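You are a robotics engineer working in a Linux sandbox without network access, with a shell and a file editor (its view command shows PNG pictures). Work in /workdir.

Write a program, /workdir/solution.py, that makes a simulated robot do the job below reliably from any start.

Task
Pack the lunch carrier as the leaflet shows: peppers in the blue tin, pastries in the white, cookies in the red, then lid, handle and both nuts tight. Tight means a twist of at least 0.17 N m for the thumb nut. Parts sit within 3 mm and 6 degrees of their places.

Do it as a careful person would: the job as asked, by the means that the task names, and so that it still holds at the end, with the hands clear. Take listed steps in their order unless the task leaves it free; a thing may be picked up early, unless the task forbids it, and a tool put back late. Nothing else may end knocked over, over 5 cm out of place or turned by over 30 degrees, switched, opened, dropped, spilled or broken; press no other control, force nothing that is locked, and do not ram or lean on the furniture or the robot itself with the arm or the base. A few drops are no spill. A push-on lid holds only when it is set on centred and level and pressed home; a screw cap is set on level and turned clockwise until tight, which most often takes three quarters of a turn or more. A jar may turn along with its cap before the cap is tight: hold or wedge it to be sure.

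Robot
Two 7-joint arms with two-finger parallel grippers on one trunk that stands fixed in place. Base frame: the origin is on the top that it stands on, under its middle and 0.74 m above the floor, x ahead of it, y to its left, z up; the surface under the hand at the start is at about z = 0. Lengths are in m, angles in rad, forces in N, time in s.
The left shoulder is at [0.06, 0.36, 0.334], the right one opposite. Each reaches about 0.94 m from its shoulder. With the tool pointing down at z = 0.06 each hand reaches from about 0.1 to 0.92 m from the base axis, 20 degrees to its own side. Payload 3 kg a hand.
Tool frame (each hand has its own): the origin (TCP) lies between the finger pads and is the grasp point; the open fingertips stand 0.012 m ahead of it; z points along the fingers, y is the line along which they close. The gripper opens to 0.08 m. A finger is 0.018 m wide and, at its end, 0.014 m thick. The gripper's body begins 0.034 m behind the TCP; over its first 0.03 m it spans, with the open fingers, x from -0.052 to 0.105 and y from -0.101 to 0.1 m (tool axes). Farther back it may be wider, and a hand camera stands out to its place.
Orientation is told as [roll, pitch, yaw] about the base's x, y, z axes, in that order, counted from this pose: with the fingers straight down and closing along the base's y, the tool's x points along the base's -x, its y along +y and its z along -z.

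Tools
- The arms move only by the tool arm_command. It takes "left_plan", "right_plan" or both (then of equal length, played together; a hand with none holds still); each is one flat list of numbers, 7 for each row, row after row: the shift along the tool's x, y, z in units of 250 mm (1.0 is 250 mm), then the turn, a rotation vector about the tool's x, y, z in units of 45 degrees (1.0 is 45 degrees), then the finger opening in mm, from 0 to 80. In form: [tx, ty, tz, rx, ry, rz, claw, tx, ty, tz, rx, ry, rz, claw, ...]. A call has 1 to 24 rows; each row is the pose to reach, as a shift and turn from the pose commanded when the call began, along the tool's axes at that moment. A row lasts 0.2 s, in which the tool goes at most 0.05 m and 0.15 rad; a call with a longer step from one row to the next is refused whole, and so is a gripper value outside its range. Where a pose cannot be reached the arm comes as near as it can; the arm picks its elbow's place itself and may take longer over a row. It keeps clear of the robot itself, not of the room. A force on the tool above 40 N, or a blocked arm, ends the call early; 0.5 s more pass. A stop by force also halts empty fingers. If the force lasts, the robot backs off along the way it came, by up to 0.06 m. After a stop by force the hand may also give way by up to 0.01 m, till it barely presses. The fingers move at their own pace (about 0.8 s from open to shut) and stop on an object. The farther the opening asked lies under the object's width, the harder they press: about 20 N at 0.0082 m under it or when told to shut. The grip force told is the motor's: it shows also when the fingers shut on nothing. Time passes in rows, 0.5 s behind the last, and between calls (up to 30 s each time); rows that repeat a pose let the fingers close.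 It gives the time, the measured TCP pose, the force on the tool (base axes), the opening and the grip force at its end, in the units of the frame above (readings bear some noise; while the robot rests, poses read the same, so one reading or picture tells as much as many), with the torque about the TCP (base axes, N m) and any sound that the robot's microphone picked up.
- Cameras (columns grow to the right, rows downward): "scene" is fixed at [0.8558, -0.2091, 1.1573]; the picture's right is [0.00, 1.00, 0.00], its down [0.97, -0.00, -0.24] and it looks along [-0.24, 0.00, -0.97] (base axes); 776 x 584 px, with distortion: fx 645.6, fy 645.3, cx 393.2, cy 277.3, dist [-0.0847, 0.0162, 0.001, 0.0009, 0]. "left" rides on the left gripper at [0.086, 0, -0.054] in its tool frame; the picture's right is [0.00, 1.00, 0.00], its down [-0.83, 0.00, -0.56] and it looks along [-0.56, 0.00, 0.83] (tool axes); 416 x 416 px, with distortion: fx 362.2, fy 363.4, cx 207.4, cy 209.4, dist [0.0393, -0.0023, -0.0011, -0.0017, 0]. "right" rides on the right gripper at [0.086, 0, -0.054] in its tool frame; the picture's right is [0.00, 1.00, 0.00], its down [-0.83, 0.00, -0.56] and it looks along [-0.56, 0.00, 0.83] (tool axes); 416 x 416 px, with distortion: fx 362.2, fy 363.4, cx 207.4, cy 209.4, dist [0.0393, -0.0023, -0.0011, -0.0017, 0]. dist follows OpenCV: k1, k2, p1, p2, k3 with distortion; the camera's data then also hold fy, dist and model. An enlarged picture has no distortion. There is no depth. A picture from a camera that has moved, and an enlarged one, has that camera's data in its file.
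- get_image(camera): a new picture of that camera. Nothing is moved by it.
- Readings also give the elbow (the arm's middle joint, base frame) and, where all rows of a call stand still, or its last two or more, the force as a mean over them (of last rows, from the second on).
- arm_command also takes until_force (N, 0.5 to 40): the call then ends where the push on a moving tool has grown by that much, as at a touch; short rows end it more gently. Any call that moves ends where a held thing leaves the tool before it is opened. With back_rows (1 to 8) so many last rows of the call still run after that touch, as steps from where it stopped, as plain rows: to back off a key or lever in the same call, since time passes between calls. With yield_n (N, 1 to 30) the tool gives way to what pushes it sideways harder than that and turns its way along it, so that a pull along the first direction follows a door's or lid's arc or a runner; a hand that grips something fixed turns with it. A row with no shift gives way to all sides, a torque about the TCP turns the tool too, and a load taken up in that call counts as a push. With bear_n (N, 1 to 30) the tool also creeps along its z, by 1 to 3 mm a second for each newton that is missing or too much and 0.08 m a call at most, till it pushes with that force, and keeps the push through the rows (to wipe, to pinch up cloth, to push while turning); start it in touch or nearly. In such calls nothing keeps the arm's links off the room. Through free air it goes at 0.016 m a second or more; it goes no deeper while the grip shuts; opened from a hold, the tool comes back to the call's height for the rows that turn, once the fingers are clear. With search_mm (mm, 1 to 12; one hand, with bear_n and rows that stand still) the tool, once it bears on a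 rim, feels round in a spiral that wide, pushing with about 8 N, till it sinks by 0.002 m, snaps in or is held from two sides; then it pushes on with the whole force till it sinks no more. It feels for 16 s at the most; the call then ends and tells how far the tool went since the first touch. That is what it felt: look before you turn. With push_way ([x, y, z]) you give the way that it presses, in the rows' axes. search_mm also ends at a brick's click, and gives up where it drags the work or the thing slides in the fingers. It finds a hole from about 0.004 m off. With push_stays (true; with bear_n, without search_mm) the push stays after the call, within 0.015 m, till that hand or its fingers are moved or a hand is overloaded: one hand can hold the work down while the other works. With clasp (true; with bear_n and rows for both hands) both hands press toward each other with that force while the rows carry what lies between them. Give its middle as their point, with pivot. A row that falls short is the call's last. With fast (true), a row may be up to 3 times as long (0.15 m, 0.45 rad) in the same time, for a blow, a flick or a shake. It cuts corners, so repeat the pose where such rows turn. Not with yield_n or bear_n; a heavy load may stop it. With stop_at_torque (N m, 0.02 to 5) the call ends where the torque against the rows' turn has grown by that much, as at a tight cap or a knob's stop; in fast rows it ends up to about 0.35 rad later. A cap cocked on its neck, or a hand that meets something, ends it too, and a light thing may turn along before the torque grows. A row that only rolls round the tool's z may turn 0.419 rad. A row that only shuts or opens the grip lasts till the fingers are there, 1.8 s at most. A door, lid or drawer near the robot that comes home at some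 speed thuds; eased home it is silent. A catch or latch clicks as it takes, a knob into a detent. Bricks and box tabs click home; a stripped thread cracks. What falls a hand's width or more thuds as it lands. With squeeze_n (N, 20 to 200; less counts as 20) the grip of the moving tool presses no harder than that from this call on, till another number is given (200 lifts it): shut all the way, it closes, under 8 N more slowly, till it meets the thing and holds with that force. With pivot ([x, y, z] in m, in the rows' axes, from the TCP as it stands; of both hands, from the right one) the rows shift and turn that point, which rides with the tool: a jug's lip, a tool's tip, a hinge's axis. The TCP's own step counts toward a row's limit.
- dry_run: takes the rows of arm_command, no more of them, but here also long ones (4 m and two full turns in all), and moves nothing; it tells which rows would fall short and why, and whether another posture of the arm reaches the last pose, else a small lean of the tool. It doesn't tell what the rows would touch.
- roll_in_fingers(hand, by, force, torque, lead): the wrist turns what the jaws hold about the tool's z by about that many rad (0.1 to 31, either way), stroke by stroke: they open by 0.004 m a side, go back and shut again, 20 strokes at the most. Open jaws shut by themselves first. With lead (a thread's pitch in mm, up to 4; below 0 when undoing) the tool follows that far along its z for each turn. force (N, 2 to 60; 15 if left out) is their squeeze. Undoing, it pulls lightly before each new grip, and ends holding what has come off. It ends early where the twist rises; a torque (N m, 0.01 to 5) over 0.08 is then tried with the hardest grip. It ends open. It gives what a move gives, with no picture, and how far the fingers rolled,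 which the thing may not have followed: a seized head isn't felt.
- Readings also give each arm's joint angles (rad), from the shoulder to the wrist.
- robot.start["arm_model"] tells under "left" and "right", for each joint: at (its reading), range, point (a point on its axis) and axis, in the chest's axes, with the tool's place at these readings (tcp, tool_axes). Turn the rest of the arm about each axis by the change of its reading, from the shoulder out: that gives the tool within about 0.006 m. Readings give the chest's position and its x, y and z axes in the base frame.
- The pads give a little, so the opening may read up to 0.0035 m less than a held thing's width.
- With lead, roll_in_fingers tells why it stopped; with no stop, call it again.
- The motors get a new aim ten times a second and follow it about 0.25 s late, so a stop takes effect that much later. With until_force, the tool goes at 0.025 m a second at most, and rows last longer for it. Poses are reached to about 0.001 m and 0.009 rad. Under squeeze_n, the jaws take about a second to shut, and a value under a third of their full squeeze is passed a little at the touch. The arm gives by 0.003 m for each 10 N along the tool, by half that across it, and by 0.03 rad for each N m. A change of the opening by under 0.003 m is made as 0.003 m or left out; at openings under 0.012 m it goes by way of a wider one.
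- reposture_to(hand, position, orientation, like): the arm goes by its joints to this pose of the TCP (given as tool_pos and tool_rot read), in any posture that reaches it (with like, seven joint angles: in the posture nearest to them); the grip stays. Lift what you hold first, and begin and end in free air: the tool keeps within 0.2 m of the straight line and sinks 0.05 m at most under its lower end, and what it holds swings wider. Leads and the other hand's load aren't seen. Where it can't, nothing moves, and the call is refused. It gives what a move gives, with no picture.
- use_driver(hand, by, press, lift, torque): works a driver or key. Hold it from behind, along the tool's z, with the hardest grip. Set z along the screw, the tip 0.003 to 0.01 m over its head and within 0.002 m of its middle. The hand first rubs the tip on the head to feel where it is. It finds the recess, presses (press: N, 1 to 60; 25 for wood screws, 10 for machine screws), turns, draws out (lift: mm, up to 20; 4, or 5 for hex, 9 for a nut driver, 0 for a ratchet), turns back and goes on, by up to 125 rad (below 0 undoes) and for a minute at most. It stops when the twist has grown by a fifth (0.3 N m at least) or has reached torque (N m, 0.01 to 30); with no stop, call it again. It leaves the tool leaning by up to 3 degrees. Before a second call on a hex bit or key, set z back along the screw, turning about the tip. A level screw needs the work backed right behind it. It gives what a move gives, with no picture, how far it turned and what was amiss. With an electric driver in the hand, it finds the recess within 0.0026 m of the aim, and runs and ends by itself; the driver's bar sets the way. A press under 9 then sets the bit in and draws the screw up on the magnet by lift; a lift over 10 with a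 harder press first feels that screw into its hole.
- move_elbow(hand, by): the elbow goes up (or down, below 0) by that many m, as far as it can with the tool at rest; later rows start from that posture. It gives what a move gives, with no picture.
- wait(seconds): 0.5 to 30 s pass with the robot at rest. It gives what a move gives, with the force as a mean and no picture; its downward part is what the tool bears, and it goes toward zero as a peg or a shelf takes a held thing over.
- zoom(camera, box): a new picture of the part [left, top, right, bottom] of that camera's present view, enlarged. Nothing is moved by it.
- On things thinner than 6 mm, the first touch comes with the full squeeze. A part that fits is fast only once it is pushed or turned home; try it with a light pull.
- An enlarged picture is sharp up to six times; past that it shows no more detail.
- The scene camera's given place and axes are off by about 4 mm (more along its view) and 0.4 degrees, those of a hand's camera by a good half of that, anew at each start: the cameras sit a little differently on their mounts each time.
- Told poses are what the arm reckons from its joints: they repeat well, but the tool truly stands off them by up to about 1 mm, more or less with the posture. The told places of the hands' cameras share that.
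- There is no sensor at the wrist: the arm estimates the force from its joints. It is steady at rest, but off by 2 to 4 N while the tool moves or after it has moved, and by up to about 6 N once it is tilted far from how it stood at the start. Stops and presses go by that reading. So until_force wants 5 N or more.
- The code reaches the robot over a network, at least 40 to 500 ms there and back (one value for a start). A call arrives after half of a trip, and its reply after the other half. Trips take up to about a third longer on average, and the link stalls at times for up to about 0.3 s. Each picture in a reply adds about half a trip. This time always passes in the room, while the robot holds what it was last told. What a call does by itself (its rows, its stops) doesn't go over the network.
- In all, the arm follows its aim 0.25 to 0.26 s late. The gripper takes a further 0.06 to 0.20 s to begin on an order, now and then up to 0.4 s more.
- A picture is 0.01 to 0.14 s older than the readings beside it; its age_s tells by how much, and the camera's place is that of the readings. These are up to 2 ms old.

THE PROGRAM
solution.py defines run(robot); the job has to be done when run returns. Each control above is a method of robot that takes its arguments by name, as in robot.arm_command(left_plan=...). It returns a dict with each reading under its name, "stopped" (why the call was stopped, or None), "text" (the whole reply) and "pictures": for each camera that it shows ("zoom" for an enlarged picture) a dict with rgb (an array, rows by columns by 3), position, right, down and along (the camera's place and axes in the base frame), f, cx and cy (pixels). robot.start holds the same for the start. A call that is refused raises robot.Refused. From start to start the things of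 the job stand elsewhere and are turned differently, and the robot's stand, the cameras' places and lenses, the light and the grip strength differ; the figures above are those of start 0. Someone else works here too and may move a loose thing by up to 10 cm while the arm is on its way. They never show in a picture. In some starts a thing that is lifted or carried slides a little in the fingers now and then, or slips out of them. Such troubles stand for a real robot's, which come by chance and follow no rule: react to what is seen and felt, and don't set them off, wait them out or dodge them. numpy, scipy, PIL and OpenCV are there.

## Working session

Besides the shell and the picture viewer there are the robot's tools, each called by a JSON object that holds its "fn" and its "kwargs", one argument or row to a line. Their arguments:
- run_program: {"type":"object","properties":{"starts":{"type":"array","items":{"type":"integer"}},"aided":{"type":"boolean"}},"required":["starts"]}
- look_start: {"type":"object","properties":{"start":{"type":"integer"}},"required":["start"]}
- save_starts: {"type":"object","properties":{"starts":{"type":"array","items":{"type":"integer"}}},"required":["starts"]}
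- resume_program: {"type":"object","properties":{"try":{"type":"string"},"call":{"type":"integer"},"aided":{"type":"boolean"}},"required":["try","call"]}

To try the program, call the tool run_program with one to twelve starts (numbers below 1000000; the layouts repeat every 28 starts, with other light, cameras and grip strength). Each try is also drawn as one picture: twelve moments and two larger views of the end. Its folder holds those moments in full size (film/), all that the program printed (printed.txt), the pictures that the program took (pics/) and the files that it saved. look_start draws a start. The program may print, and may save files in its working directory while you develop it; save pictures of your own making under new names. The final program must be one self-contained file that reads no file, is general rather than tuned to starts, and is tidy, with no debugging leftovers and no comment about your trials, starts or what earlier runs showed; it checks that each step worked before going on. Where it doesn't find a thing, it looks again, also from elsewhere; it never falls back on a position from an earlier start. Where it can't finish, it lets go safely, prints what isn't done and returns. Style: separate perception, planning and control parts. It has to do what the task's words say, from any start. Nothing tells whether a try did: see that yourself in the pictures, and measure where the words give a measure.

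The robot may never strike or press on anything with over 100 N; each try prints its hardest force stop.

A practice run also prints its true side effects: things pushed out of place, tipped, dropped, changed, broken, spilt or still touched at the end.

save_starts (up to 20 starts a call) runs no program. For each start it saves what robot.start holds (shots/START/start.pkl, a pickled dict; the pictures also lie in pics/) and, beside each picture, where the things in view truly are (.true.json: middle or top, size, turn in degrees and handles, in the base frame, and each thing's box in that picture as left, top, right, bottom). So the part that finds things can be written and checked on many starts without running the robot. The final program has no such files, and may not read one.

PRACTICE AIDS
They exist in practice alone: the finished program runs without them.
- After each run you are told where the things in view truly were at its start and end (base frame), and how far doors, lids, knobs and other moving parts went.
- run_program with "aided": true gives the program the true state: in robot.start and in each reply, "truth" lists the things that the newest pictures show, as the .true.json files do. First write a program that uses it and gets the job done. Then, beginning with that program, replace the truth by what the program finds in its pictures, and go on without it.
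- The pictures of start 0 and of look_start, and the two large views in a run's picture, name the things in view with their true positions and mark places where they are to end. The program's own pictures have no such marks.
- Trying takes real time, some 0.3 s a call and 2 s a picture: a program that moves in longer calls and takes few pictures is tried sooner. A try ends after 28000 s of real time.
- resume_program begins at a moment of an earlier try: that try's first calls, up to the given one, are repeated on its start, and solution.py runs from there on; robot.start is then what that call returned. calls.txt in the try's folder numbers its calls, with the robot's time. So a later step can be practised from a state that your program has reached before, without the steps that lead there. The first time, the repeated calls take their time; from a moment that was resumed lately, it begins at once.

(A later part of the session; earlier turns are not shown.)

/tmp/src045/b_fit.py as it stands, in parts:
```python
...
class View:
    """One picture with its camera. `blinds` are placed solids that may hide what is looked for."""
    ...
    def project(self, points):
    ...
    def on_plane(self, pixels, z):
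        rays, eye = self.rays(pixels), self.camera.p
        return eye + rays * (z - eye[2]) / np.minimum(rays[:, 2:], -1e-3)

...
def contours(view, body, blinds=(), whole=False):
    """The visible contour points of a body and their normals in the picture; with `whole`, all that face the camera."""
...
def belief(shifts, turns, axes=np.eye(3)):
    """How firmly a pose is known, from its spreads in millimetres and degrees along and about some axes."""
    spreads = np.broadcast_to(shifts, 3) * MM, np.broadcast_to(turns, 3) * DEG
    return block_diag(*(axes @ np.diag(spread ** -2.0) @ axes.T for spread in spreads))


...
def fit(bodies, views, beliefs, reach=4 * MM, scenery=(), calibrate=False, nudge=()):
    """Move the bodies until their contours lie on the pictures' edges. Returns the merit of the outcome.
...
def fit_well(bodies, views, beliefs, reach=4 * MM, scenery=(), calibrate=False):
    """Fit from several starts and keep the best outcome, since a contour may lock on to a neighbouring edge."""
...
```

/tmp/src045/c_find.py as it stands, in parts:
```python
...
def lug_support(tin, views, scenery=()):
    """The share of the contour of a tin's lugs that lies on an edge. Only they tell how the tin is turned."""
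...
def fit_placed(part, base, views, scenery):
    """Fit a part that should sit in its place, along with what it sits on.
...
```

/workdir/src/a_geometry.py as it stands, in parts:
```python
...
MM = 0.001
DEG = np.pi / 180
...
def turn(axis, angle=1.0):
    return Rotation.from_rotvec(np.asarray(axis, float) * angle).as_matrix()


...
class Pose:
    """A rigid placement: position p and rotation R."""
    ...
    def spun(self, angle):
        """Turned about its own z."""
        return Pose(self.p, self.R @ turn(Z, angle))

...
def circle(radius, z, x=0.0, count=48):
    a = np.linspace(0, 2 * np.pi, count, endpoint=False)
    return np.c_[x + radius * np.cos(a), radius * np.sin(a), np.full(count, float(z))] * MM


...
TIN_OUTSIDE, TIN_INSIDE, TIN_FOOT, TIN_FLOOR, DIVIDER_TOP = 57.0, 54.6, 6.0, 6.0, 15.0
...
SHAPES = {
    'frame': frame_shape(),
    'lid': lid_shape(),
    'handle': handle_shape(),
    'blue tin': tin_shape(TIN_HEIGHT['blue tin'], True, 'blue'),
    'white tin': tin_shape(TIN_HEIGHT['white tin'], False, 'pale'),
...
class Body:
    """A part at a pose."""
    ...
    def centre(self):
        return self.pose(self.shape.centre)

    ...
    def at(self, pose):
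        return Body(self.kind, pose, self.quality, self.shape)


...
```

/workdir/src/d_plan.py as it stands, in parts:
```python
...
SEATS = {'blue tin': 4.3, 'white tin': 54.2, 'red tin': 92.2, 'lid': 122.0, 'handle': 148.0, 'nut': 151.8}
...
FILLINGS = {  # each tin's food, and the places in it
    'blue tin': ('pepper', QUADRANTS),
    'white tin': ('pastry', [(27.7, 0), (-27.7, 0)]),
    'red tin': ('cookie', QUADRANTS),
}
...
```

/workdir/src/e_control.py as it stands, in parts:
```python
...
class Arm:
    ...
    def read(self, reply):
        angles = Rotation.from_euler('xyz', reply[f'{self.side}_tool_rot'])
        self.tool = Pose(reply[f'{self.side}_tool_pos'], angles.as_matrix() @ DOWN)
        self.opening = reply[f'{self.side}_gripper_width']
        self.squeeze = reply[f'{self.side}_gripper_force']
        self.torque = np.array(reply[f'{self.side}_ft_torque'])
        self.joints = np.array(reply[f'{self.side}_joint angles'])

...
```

View /tmp/tins046.jpg

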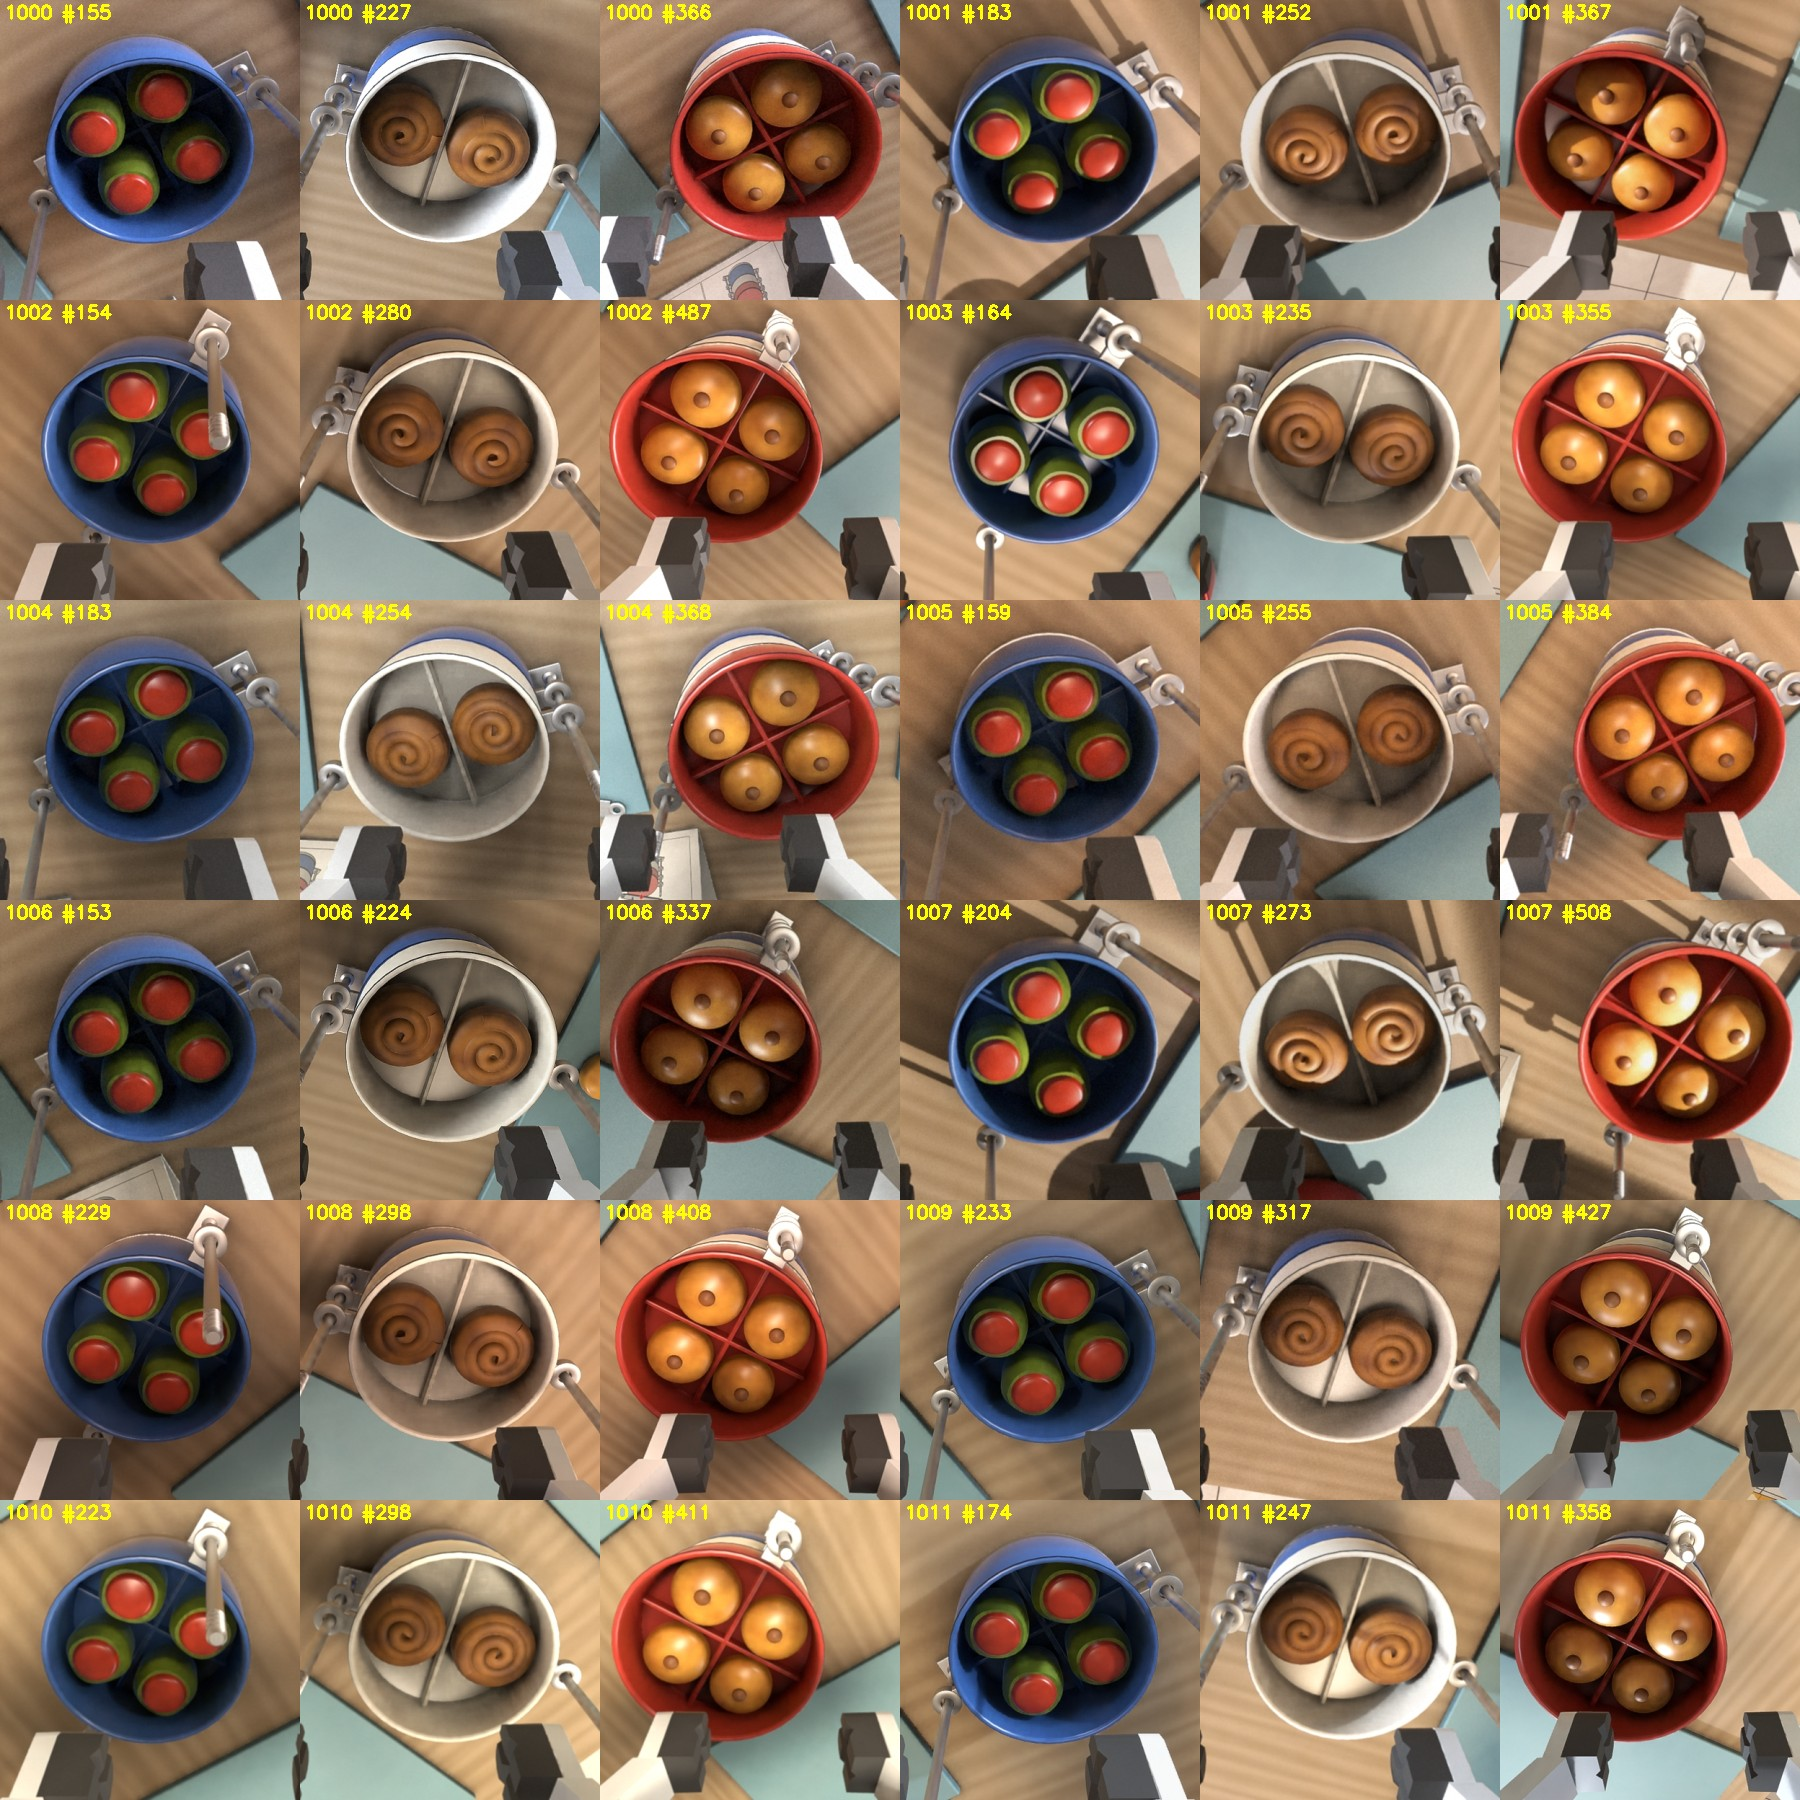

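```bash
cd /workdir; cat > dev/measure.py <<'EOF'
"""fit each full tin and its food in the last two looks into it: measure.py RUN starts..."""
import sys, glob, json
exec(compile(''.join(open(f).read() for f in sorted(glob.glob('/workdir/src/[a-z]_*.py'))), 'all', 'exec'))
run = sys.argv[1]
def load(f):
    c = json.load(open(f)); c['rgb'] = cv2.imread(f[:-4] + 'png')[:, :, ::-1].copy(); return c
for s in sys.argv[2:]:
    files = sorted(glob.glob(f'/workdir/runs/{run}_start{s}/pics/*zoom*.json'), key=lambda f: int(f.split('/')[-1].split('_')[0]))
    last = {}
    for k, f in enumerate(files):
        c = json.load(open(f))
        if abs(c['along'][2] + np.cos(np.radians(22))) < 0.008:
            im = cv2.imread(f[:-4] + 'png'); hsv = cv2.cvtColor(im[60:-60, 60:-60], cv2.COLOR_BGR2HSV)
            h, sat = hsv[..., 0].astype(int) * 2, hsv[..., 1] / 255
            green = ((h > 50) & (h < 110) & (sat > .35)).mean(); red = (((h < 15) | (h > 340)) & (sat > .5)).mean()
            last['blue tin' if green > 0.01 else 'red tin' if red > 0.2 else 'white tin'] = k
    text = []
    for kind, (food, spots) in FILLINGS.items():
        views = [View(load(f)) for f in files[last[kind] - 1:last[kind] + 1]]
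        z = SEATS[kind] * MM + SHAPES[kind].centre[2]
        p = views[1].on_plane([views[1].size / 2], z)[0]; p[2] = SEATS[kind] * MM
        def attempt(yaw):
            tin = Body(kind, Pose(p, turn(Z, yaw)))
            fit([tin], views[1:], [belief((20, 20, 0.02), (0.01, 0.01, 0.01))], 8 * MM); return tin
        tin = attempt(0)
        tin = max((tin.at(tin.pose.spun(a * DEG)) for a in range(0, 180, 2)), key=lambda t: lug_support(t, views[1:]))
        for v in views: v.slip = np.zeros(3)
        fit_well([tin], views, [belief((6, 6, 3), (0.01, 0.01, 3))], 5 * MM)
        errors = []
        for x, y in spots:
            place = Pose(np.array([x, y, TIN_FLOOR]) * MM)
            rest = [Body(food, tin.pose @ Pose(np.array([a, b, TIN_FLOOR]) * MM)) for a, b in spots if (a, b) != (x, y)]
            part, base = fit_placed(Body(food, tin.pose @ place), tin.at(tin.pose), views, rest)
            errors.append(f'{np.linalg.norm((base.pose @ place)(part.shape.centre) - part.centre) / MM:.1f}/{part.pose.tilt / DEG:.0f}' + ('?' if part.quality < 0.4 else ''))
        text.append(f'{food} ' + ' '.join(errors))
    print(s, ' | '.join(text), flush=True)
EOF
export OMP_NUM_THREADS=1; (python3 dev/measure.py 046 $(seq 1000 1005) > /tmp/a1.txt 2>&1 & python3 dev/measure.py 046 $(seq 1006 1011) > /tmp/a2.txt 2>&1; wait); cat /tmp/a1.txt /tmp/a2.txt
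```

```text
1000 pepper 0.6/0 1.3/0 0.8/0 0.8/0 | pastry 1.5/0 0.7/0 | cookie 1.8/0? 4.8/0? 5.4/0? 2.0/0?
1001 pepper 0.6/0 0.2/0 1.4/0 0.5/0 | pastry 2.0/0 0.8/0 | cookie 4.8/0? 4.9/0? 1.3/0? 4.5/0?
1002 pepper 0.5/0 0.7/0 0.4/0 0.6/0 | pastry 0.2/0 0.8/0 | cookie 6.4/0? 8.4/8? 4.8/0? 7.6/7?
1003 pepper 0.4/0 0.2/0 0.9/0 0.2/0 | pastry 0.9/0 1.7/0 | cookie 7.6/20? 5.0/0? 5.1/0? 5.3/0?
1004 pepper 1.7/0 2.3/0 0.4/0 0.7/0 | pastry 1.5/0 0.8/0 | cookie 4.0/0 3.6/0? 1.7/0? 5.4/0?
1005 pepper 0.4/0 0.9/0 1.4/0 0.9/0 | pastry 0.4/0 0.9/0 | cookie 4.2/0? 6.2/0? 5.2/14 3.1/0?
1006 pepper 0.4/0 1.3/0 1.0/0 0.3/0 | pastry 1.4/0 0.5/0 | cookie 5.9/0? 4.1/0? 5.2/0? 4.2/0?
1007 pepper 0.6/0 0.9/0 0.3/0 0.6/0 | pastry 0.8/0 1.1/0 | cookie 4.6/0? 5.6/0? 6.3/0? 6.5/14?
1008 pepper 0.6/0 1.2/0 0.6/0 0.6/0 | pastry 0.3/0 1.1/0 | cookie 8.2/0 4.8/0? 6.1/0? 5.0/0?
1009 pepper 0.6/0 0.5/0 0.4/0 0.6/0 | pastry 0.8/0 1.0/0 | cookie 2.1/0 3.1/0? 4.1/0 7.5/0
1010 pepper 0.8/0 0.8/0 0.3/0 0.4/0 | pastry 1.0/0 1.0/0 | cookie 1.5/0 2.2/0? 4.7/0? 5.5/0?
1011 pepper 0.4/0 0.3/0 0.9/0 0.5/0 | pastry 0.5/0 0.6/0 | cookie 4.9/0 3.0/0? 5.5/0? 6.0/0?
```

```bash
cd /workdir; cat > dev/strip.py <<'EOF'
"""strip.py RUNDIR first last [size] [cols]: montage of a try's own pictures"""
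import sys, glob, cv2, numpy as np
d, a, b = sys.argv[1], int(sys.argv[2]), int(sys.argv[3]); size = int(sys.argv[4]) if len(sys.argv) > 4 else 260; cols = int(sys.argv[5]) if len(sys.argv) > 5 else 7
fs = [f for f in sorted(glob.glob(f'{d}/pics/*.png'), key=lambda f: int(f.split('/')[-1].split('_')[0])) if a <= int(f.split('/')[-1].split('_')[0]) <= b and 'scene' not in f]
T = []
for f in fs:
    im = cv2.resize(cv2.imread(f), (size, size), interpolation=cv2.INTER_AREA); cv2.putText(im, f.split('/')[-1][:-4], (3, 16), 0, 0.55, (0, 255, 255), 2); T.append(im)
T += [T[0] * 0] * (-len(T) % cols)
cv2.imwrite('/tmp/strip.jpg', np.vstack([np.hstack(T[k:k + cols]) for k in range(0, len(T), cols)]), [cv2.IMWRITE_JPEG_QUALITY, 88]); print(len(fs))
EOF
python3 dev/strip.py runs/046_start1007 290 425 220 9; sed -n '290,425p' runs/046_start1007/calls.txt | awk '{printf "%s:%s:%s ", $1, $2, substr($4,1,3)}'
```

```text
55
290:553.8:arm 291:554.1:get 292:554.5:get 293:556.8:arm 294:557.1:get 295:557.5:get 296:570.7:dry 297:571.0:dry 298:573.8:arm 299:574.0:get 300:576.9:arm 301:578.7:arm 302:579.8:arm 303:580.1:get 304:583.8:arm 305:585.3:mov 306:585.6:zoo 307:586.0:get 308:590.2:arm 309:590.5:zoo 310:590.8:get 311:594.0:arm 312:595.2:arm 313:596.6:arm 314:596.8:zoo 315:600.2:arm 316:600.4:zoo 317:603.4:dry 318:603.7:dry 319:608.3:arm 320:608.5:get 321:611.4:arm 322:613.2:arm 323:614.3:arm 324:614.6:get 325:616.6:arm 326:616.9:get 327:618.2:arm 328:618.5:get 329:619.7:arm 330:620.8:arm 331:624.9:arm 332:626.7:mov 333:626.9:get 334:627.3:get 335:629.6:arm 336:629.9:get 337:630.3:get 338:632.6:arm 339:632.9:get 340:633.3:get 341:645.0:dry 342:645.3:dry 343:647.7:arm 344:648.0:get 345:650.8:arm 346:652.6:arm 347:653.8:arm 348:654.0:get 349:657.7:arm 350:659.2:mov 351:659.4:zoo 352:659.8:get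 353:663.7:arm 354:664.0:zoo 355:664.4:get 356:667.5:arm 357:668.6:arm 358:670.0:arm 359:670.3:zoo 360:673.6:arm 361:673.9:zoo 362:676.9:arm 363:680.0:arm 364:681.6:mov 365:681.9:get 366:682.3:get 367:685.2:arm 368:685.5:get 369:685.9:get 370:688.0:arm 371:688.3:get 372:688.7:get 373:700.8:arm 374:701.0:get 375:701.4:get 376:705.0:arm 377:705.2:get 378:705.6:get 379:708.1:arm 380:708.4:get 381:708.9:get 382:727.1:arm 383:728.3:mov 384:729.5:mov 385:729.8:get 386:733.4:arm 387:733.7:get 388:738.3:arm 389:739.8:mov 390:740.0:dry 391:740.3:dry 392:744.5:arm 393:744.8:get 394:747.6:arm 395:749.4:arm 396:750.6:arm 397:750.8:get 398:754.1:arm 399:754.4:get 400:755.8:arm 401:756.0:get 402:757.7:arm 403:758.7:arm 404:764.5:arm 405:766.1:mov 406:767.1:arm 407:767.3:get 408:767.8:get 409:769.9:arm 410:770.2:get 411:770.6:get 412:772.8:arm 413:773.0:get 414:773.4:get 415:785.6:dry 416:785.8:dry 417:789.8:arm 418:790.1:get 419:793.0:arm 420:794.7:arm 421:795.9:arm 422:796.2:get 423:800.0:arm 424:801.2:mov 425:802.5:mov 
```

View /tmp/strip.jpg

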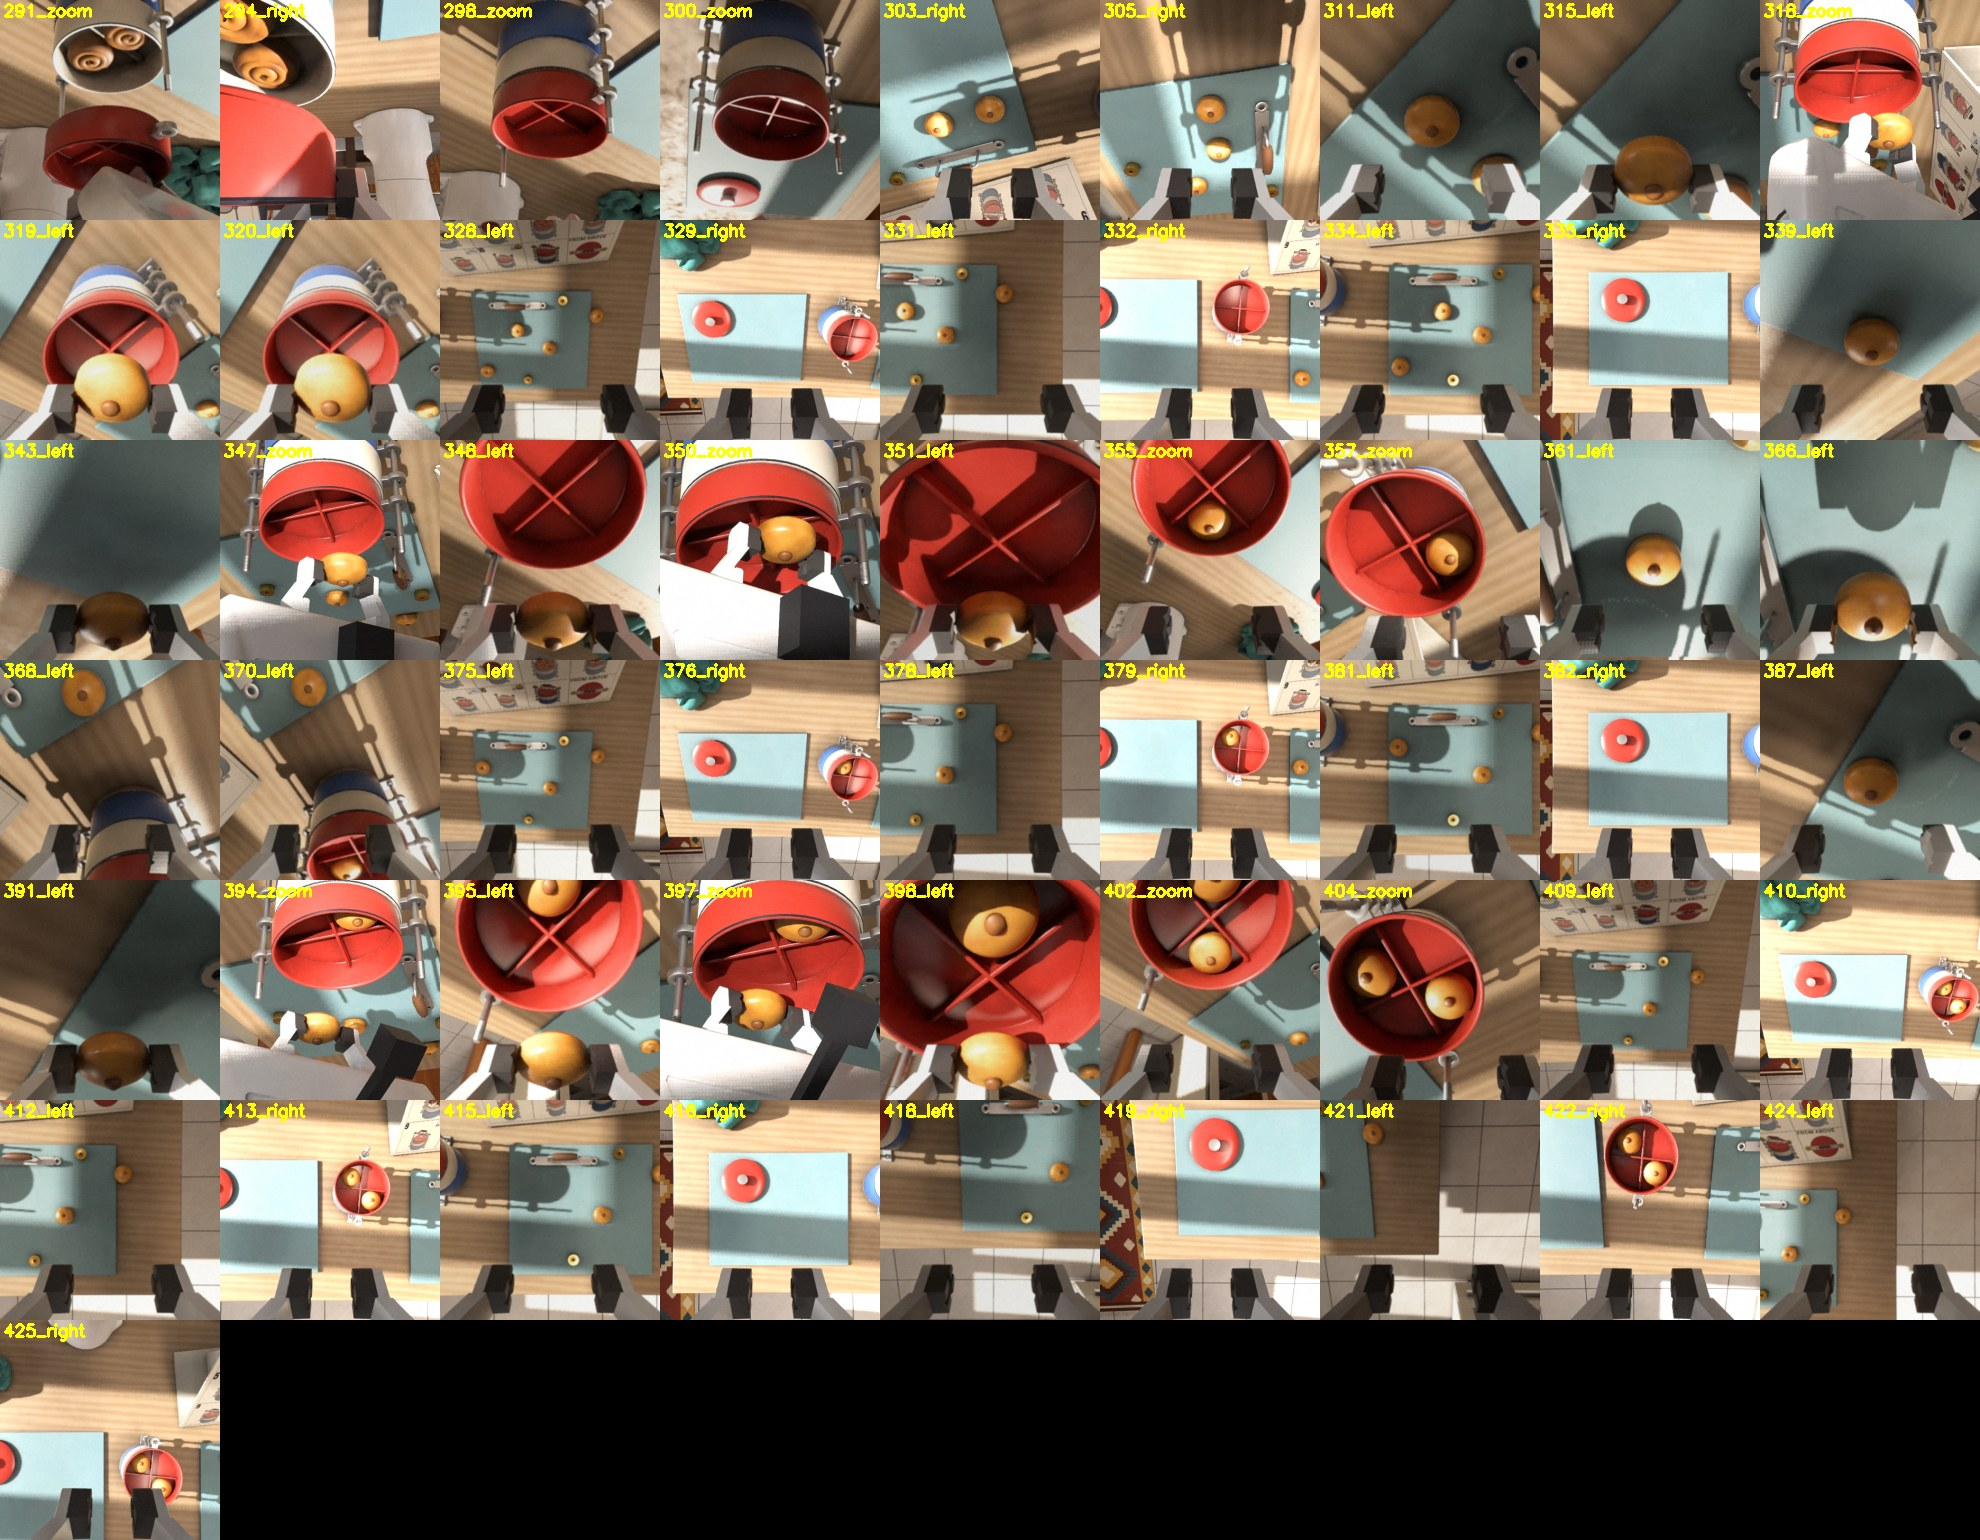

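```bash
cd /workdir; python3 - <<'EOF'
s = open('dev/measure.py').read()
a = s.index("        z = SEATS[kind] * MM + SHAPES"); b = s.index("        for v in views: v.slip = np.zeros(3)")
s = s[:a] + """        x0, y0, yaw0 = FRAMES[int(s)]
        def attempt(dx, dy):
            tin = Body(kind, Pose((x0 + dx, y0 + dy, SEATS[kind] * MM), turn(Z, yaw0 * DEG)))
            fit([tin], views, [belief((8, 8, 3), (0.01, 0.01, 2))], 5 * MM); return tin
        tin = max((attempt(dx * MM, dy * MM) for dx in (-4, 0, 4) for dy in (-4, 0, 4)), key=lambda t: t.quality)
""" + s[b:]
s = s.replace("run = sys.argv[1]\n", "run = sys.argv[1]\nFRAMES = eval(open(f'/workdir/dev/frames{run}.txt').read())\n")
s = s.replace("        errors = []\n", "        errors, im = [], cv2.resize(views[1].rgb[:, :, ::-1], None, fx=1.5, fy=1.5)\n")
s = s.replace("        text.append(", """            for b in (part, base):
                for u in views[1].project(contours(views[1], b)[0]): cv2.circle(im, tuple(np.round(((u + 0.5) * 1.5 - 0.5) * 16).astype(int)), 14, (0, 255, 0), -1, cv2.LINE_AA, 4)
        cv2.imwrite(f'/tmp/meas_{s}_{food}.jpg', im)
        text.append(""")
open('dev/measure.py', 'w').write(s)
open('dev/frames046.txt', 'w').write(repr({1000: (.464, -.197, 88), 1001: (.534, -.181, -13), 1002: (.419, -.203, -165), 1003: (.529, -.184, -2), 1004: (.48, -.183, 110), 1005: (.53, -.175, -22),
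  1006: (.46, -.168, 91), 1007: (.43, -.215, -7), 1008: (.47, -.183, 16), 1009: (.508, -.178, 87), 1010: (.506, -.17, -153), 1011: (.467, -.189, 91)}))
EOF
export OMP_NUM_THREADS=1; (python3 dev/measure.py 046 $(seq 1000 1005) > /tmp/a1.txt 2>&1 & python3 dev/measure.py 046 $(seq 1006 1011) > /tmp/a2.txt 2>&1; wait); cat /tmp/a1.txt /tmp/a2.txt
python3 - <<'EOF'
import cv2, numpy as np
T = [cv2.resize(cv2.imread(f'/tmp/meas_{s}_cookie.jpg'), (480, 480)) for s in range(1000, 1012)]
cv2.imwrite('/tmp/meas.jpg', np.vstack([np.hstack(T[k:k+4]) for k in (0, 4, 8)]))
EOF
```

```text
1000 pepper 0.6/0 1.3/0 0.8/0 0.8/0 | pastry 1.5/0 0.7/0 | cookie 1.1/0 1.1/0 1.1/0 0.3/0
1001 pepper 0.2/0 0.6/0 0.5/0 1.4/0 | pastry 0.8/0 2.0/0 | cookie 0.7/0 0.5/0 1.0/0 1.6/0
1002 pepper 0.7/0 0.5/0 0.6/0 0.4/0 | pastry 0.8/0 0.2/0 | cookie 0.7/0 1.0/0 1.1/0 1.0/0
1003 pepper 0.2/0 0.4/0 0.2/0 0.9/0 | pastry 1.7/0 0.9/0 | cookie 1.2/0 1.4/0 1.1/0 0.8/0
1004 pepper 1.7/0 2.3/0 0.4/0 0.7/0 | pastry 1.5/0 0.8/0 | cookie 0.9/0 0.8/0 1.1/0 0.5/0
1005 pepper 0.9/0 0.4/0 0.9/0 1.4/0 | pastry 0.9/0 0.4/0 | cookie 0.6/0 1.1/0 0.5/0 1.0/0
1006 pepper 0.4/0 1.3/0 1.0/0 0.3/0 | pastry 1.4/0 0.5/0 | cookie 0.8/0 0.3/0 1.1/0 1.1/0
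1007 pepper 0.9/0 0.6/0 0.6/0 0.4/0 | pastry 1.1/0 0.8/0 | cookie 2.2/0 0.8/0 1.2/0 1.8/0
1008 pepper 0.6/0 1.1/0 0.6/0 0.6/0 | pastry 0.3/0 1.1/0 | cookie 1.0/0 0.9/0 1.0/0 1.3/0
1009 pepper 0.6/0 0.5/0 0.3/0 0.6/0 | pastry 0.8/0 1.0/0 | cookie 1.0/0 0.8/0 2.1/0 0.5/0
1010 pepper 0.8/0 0.8/0 0.4/0 0.3/0 | pastry 1.0/0 1.0/0 | cookie 0.4/0 0.4/0 0.9/0 0.9/0
1011 pepper 0.4/0 0.3/0 0.9/0 0.5/0 | pastry 0.5/0 0.6/0 | cookie 0.6/0 0.6/0 1.2/0 0.7/0
```

View /tmp/meas.jpg

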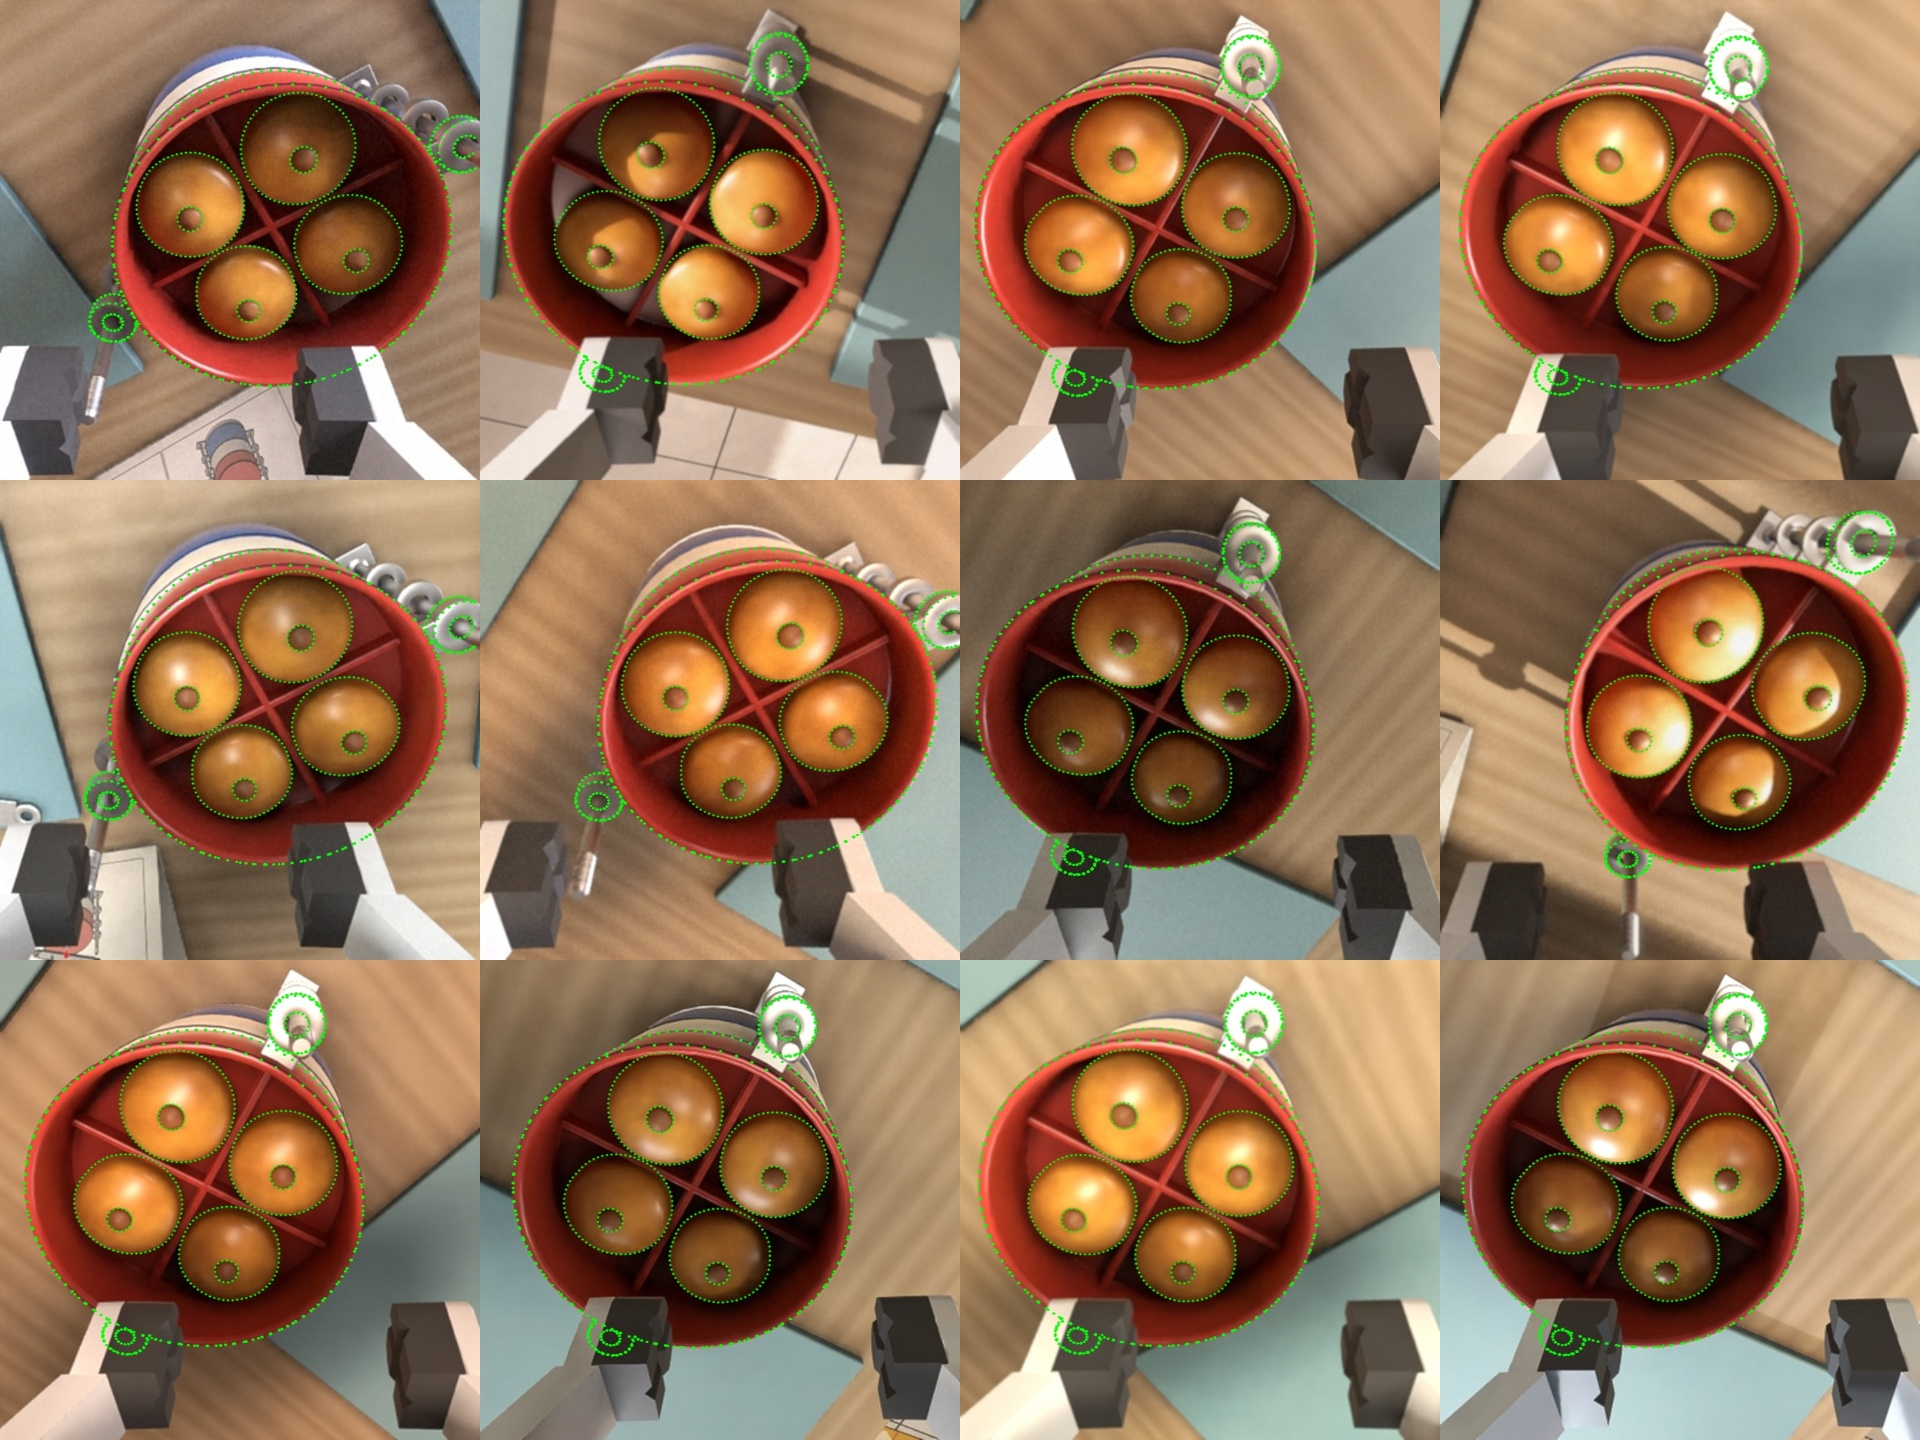

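```bash
cd /workdir; python3 dev/strip.py runs/046_start1007 426 560 220 9; awk '$1>=255 {printf "%s:%.1f:%s ", $1, $2-p, substr($4,1,3)} {p=$2} $1>500 {exit}' runs/046_start1007/calls.txt; cat runs/046_start1007/printed.txt
```

```text
45
255:5.1:arm 256:0.2:get 257:3.4:arm 258:1.4:arm 259:1.3:arm 260:0.3:zoo 261:2.7:arm 262:0.3:zoo 263:6.4:arm 264:2.2:arm 265:0.3:get 266:3.3:arm 267:0.3:get 268:4.0:arm 269:0.2:dry 270:0.3:dry 271:4.6:arm 272:0.3:get 273:3.6:arm 274:1.8:arm 275:1.2:arm 276:0.2:get 277:2.5:arm 278:1.3:mov 279:0.2:zoo 280:0.4:get 281:1.4:get 282:3.0:arm 283:1.7:arm 284:1.6:arm 285:1.0:arm 286:1.7:arm 287:3.5:arm 288:0.2:get 289:0.4:get 290:2.3:arm 291:0.3:get 292:0.4:get 293:2.3:arm 294:0.3:get 295:0.4:get 296:13.2:dry 297:0.3:dry 298:2.8:arm 299:0.2:get 300:2.9:arm 301:1.8:arm 302:1.1:arm 303:0.3:get 304:3.7:arm 305:1.5:mov 306:0.3:zoo 307:0.4:get 308:4.2:arm 309:0.3:zoo 310:0.3:get 311:3.2:arm 312:1.2:arm 313:1.4:arm 314:0.2:zoo 315:3.4:arm 316:0.2:zoo 317:3.0:dry 318:0.3:dry 319:4.6:arm 320:0.2:get 321:2.9:arm 322:1.8:arm 323:1.1:arm 324:0.3:get 325:2.0:arm 326:0.3:get 327:1.3:arm 328:0.3:get 329:1.2:arm 330:1.1:arm 331:4.1:arm 332:1.8:mov 333:0.2:get 334:0.4:get 335:2.3:arm 336:0.3:get 337:0.4:get 338:2.3:arm 339:0.3:get 340:0.4:get 341:11.7:dry 342:0.3:dry 343:2.4:arm 344:0.3:get 345:2.8:arm 346:1.8:arm 347:1.2:arm 348:0.2:get 349:3.7:arm 350:1.5:mov 351:0.2:zoo 352:0.4:get 353:3.9:arm 354:0.3:zoo 355:0.4:get 356:3.1:arm 357:1.1:arm 358:1.4:arm 359:0.3:zoo 360:3.3:arm 361:0.3:zoo 362:3.0:arm 363:3.1:arm 364:1.6:mov 365:0.3:get 366:0.4:get 367:2.9:arm 368:0.3:get 369:0.4:get 370:2.1:arm 371:0.3:get 372:0.4:get 373:12.1:arm 374:0.2:get 375:0.4:get 376:3.6:arm 377:0.2:get 378:0.4:get 379:2.5:arm 380:0.3:get 381:0.5:get 382:18.2:arm 383:1.2:mov 384:1.2:mov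 385:0.3:get 386:3.6:arm 387:0.3:get 388:4.6:arm 389:1.5:mov 390:0.2:dry 391:0.3:dry 392:4.2:arm 393:0.3:get 394:2.8:arm 395:1.8:arm 396:1.2:arm 397:0.2:get 398:3.3:arm 399:0.3:get 400:1.4:arm 401:0.2:get 402:1.7:arm 403:1.0:arm 404:5.8:arm 405:1.6:mov 406:1.0:arm 407:0.2:get 408:0.5:get 409:2.1:arm 410:0.3:get 411:0.4:get 412:2.2:arm 413:0.2:get 414:0.4:get 415:12.2:dry 416:0.2:dry 417:4.0:arm 418:0.3:get 419:2.9:arm 420:1.7:arm 421:1.2:arm 422:0.3:get 423:3.8:arm 424:1.2:mov 425:1.3:mov 426:0.3:zoo 427:0.3:get 428:4.0:arm 429:0.3:zoo 430:0.4:get 431:2.9:arm 432:1.2:arm 433:1.1:arm 434:0.3:zoo 435:3.4:arm 436:0.2:zoo 437:7.3:arm 438:0.3:get 439:3.4:arm 440:0.2:get 441:1.2:dry 442:0.3:dry 443:3.2:arm 444:0.3:get 445:2.9:arm 446:1.9:arm 447:1.2:arm 448:0.3:get 449:5.2:arm 450:0.3:zoo 451:0.4:get 452:4.1:arm 453:0.3:zoo 454:0.4:get 455:3.0:arm 456:1.2:arm 457:1.2:arm 458:0.3:zoo 459:3.3:arm 460:0.3:zoo 461:5.8:arm 462:0.3:dry 463:0.3:dry 464:2.5:arm 465:0.3:get 466:2.8:arm 467:1.4:arm 468:1.2:arm 469:0.2:get 470:3.2:arm 471:0.3:zoo 472:2.8:arm 473:1.4:mov 474:0.2:zoo 475:4.3:arm 476:0.3:get 477:1.5:arm 478:1.2:arm 479:1.3:arm 480:0.3:zoo 481:2.8:arm 482:0.2:zoo 483:4.5:arm 484:1.4:mov 485:0.3:dry 486:0.2:dry 487:2.2:arm 488:0.3:get 489:2.9:arm 490:1.2:arm 491:1.1:arm 492:0.3:get 493:4.0:arm 494:0.3:zoo 495:3.5:arm 496:0.3:zoo 497:3.5:arm 498:0.3:get 499:1.9:arm 500:1.2:arm 501:0.9:arm While packing a cookie: the carrier is not where it was seen.
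While packing a cookie: the cookie is not in the fingers.
While packing a cookie: the cookie does not sit in its place.
While packing a cookie: the cookie is not in the fingers.
The carrier is packed.
```

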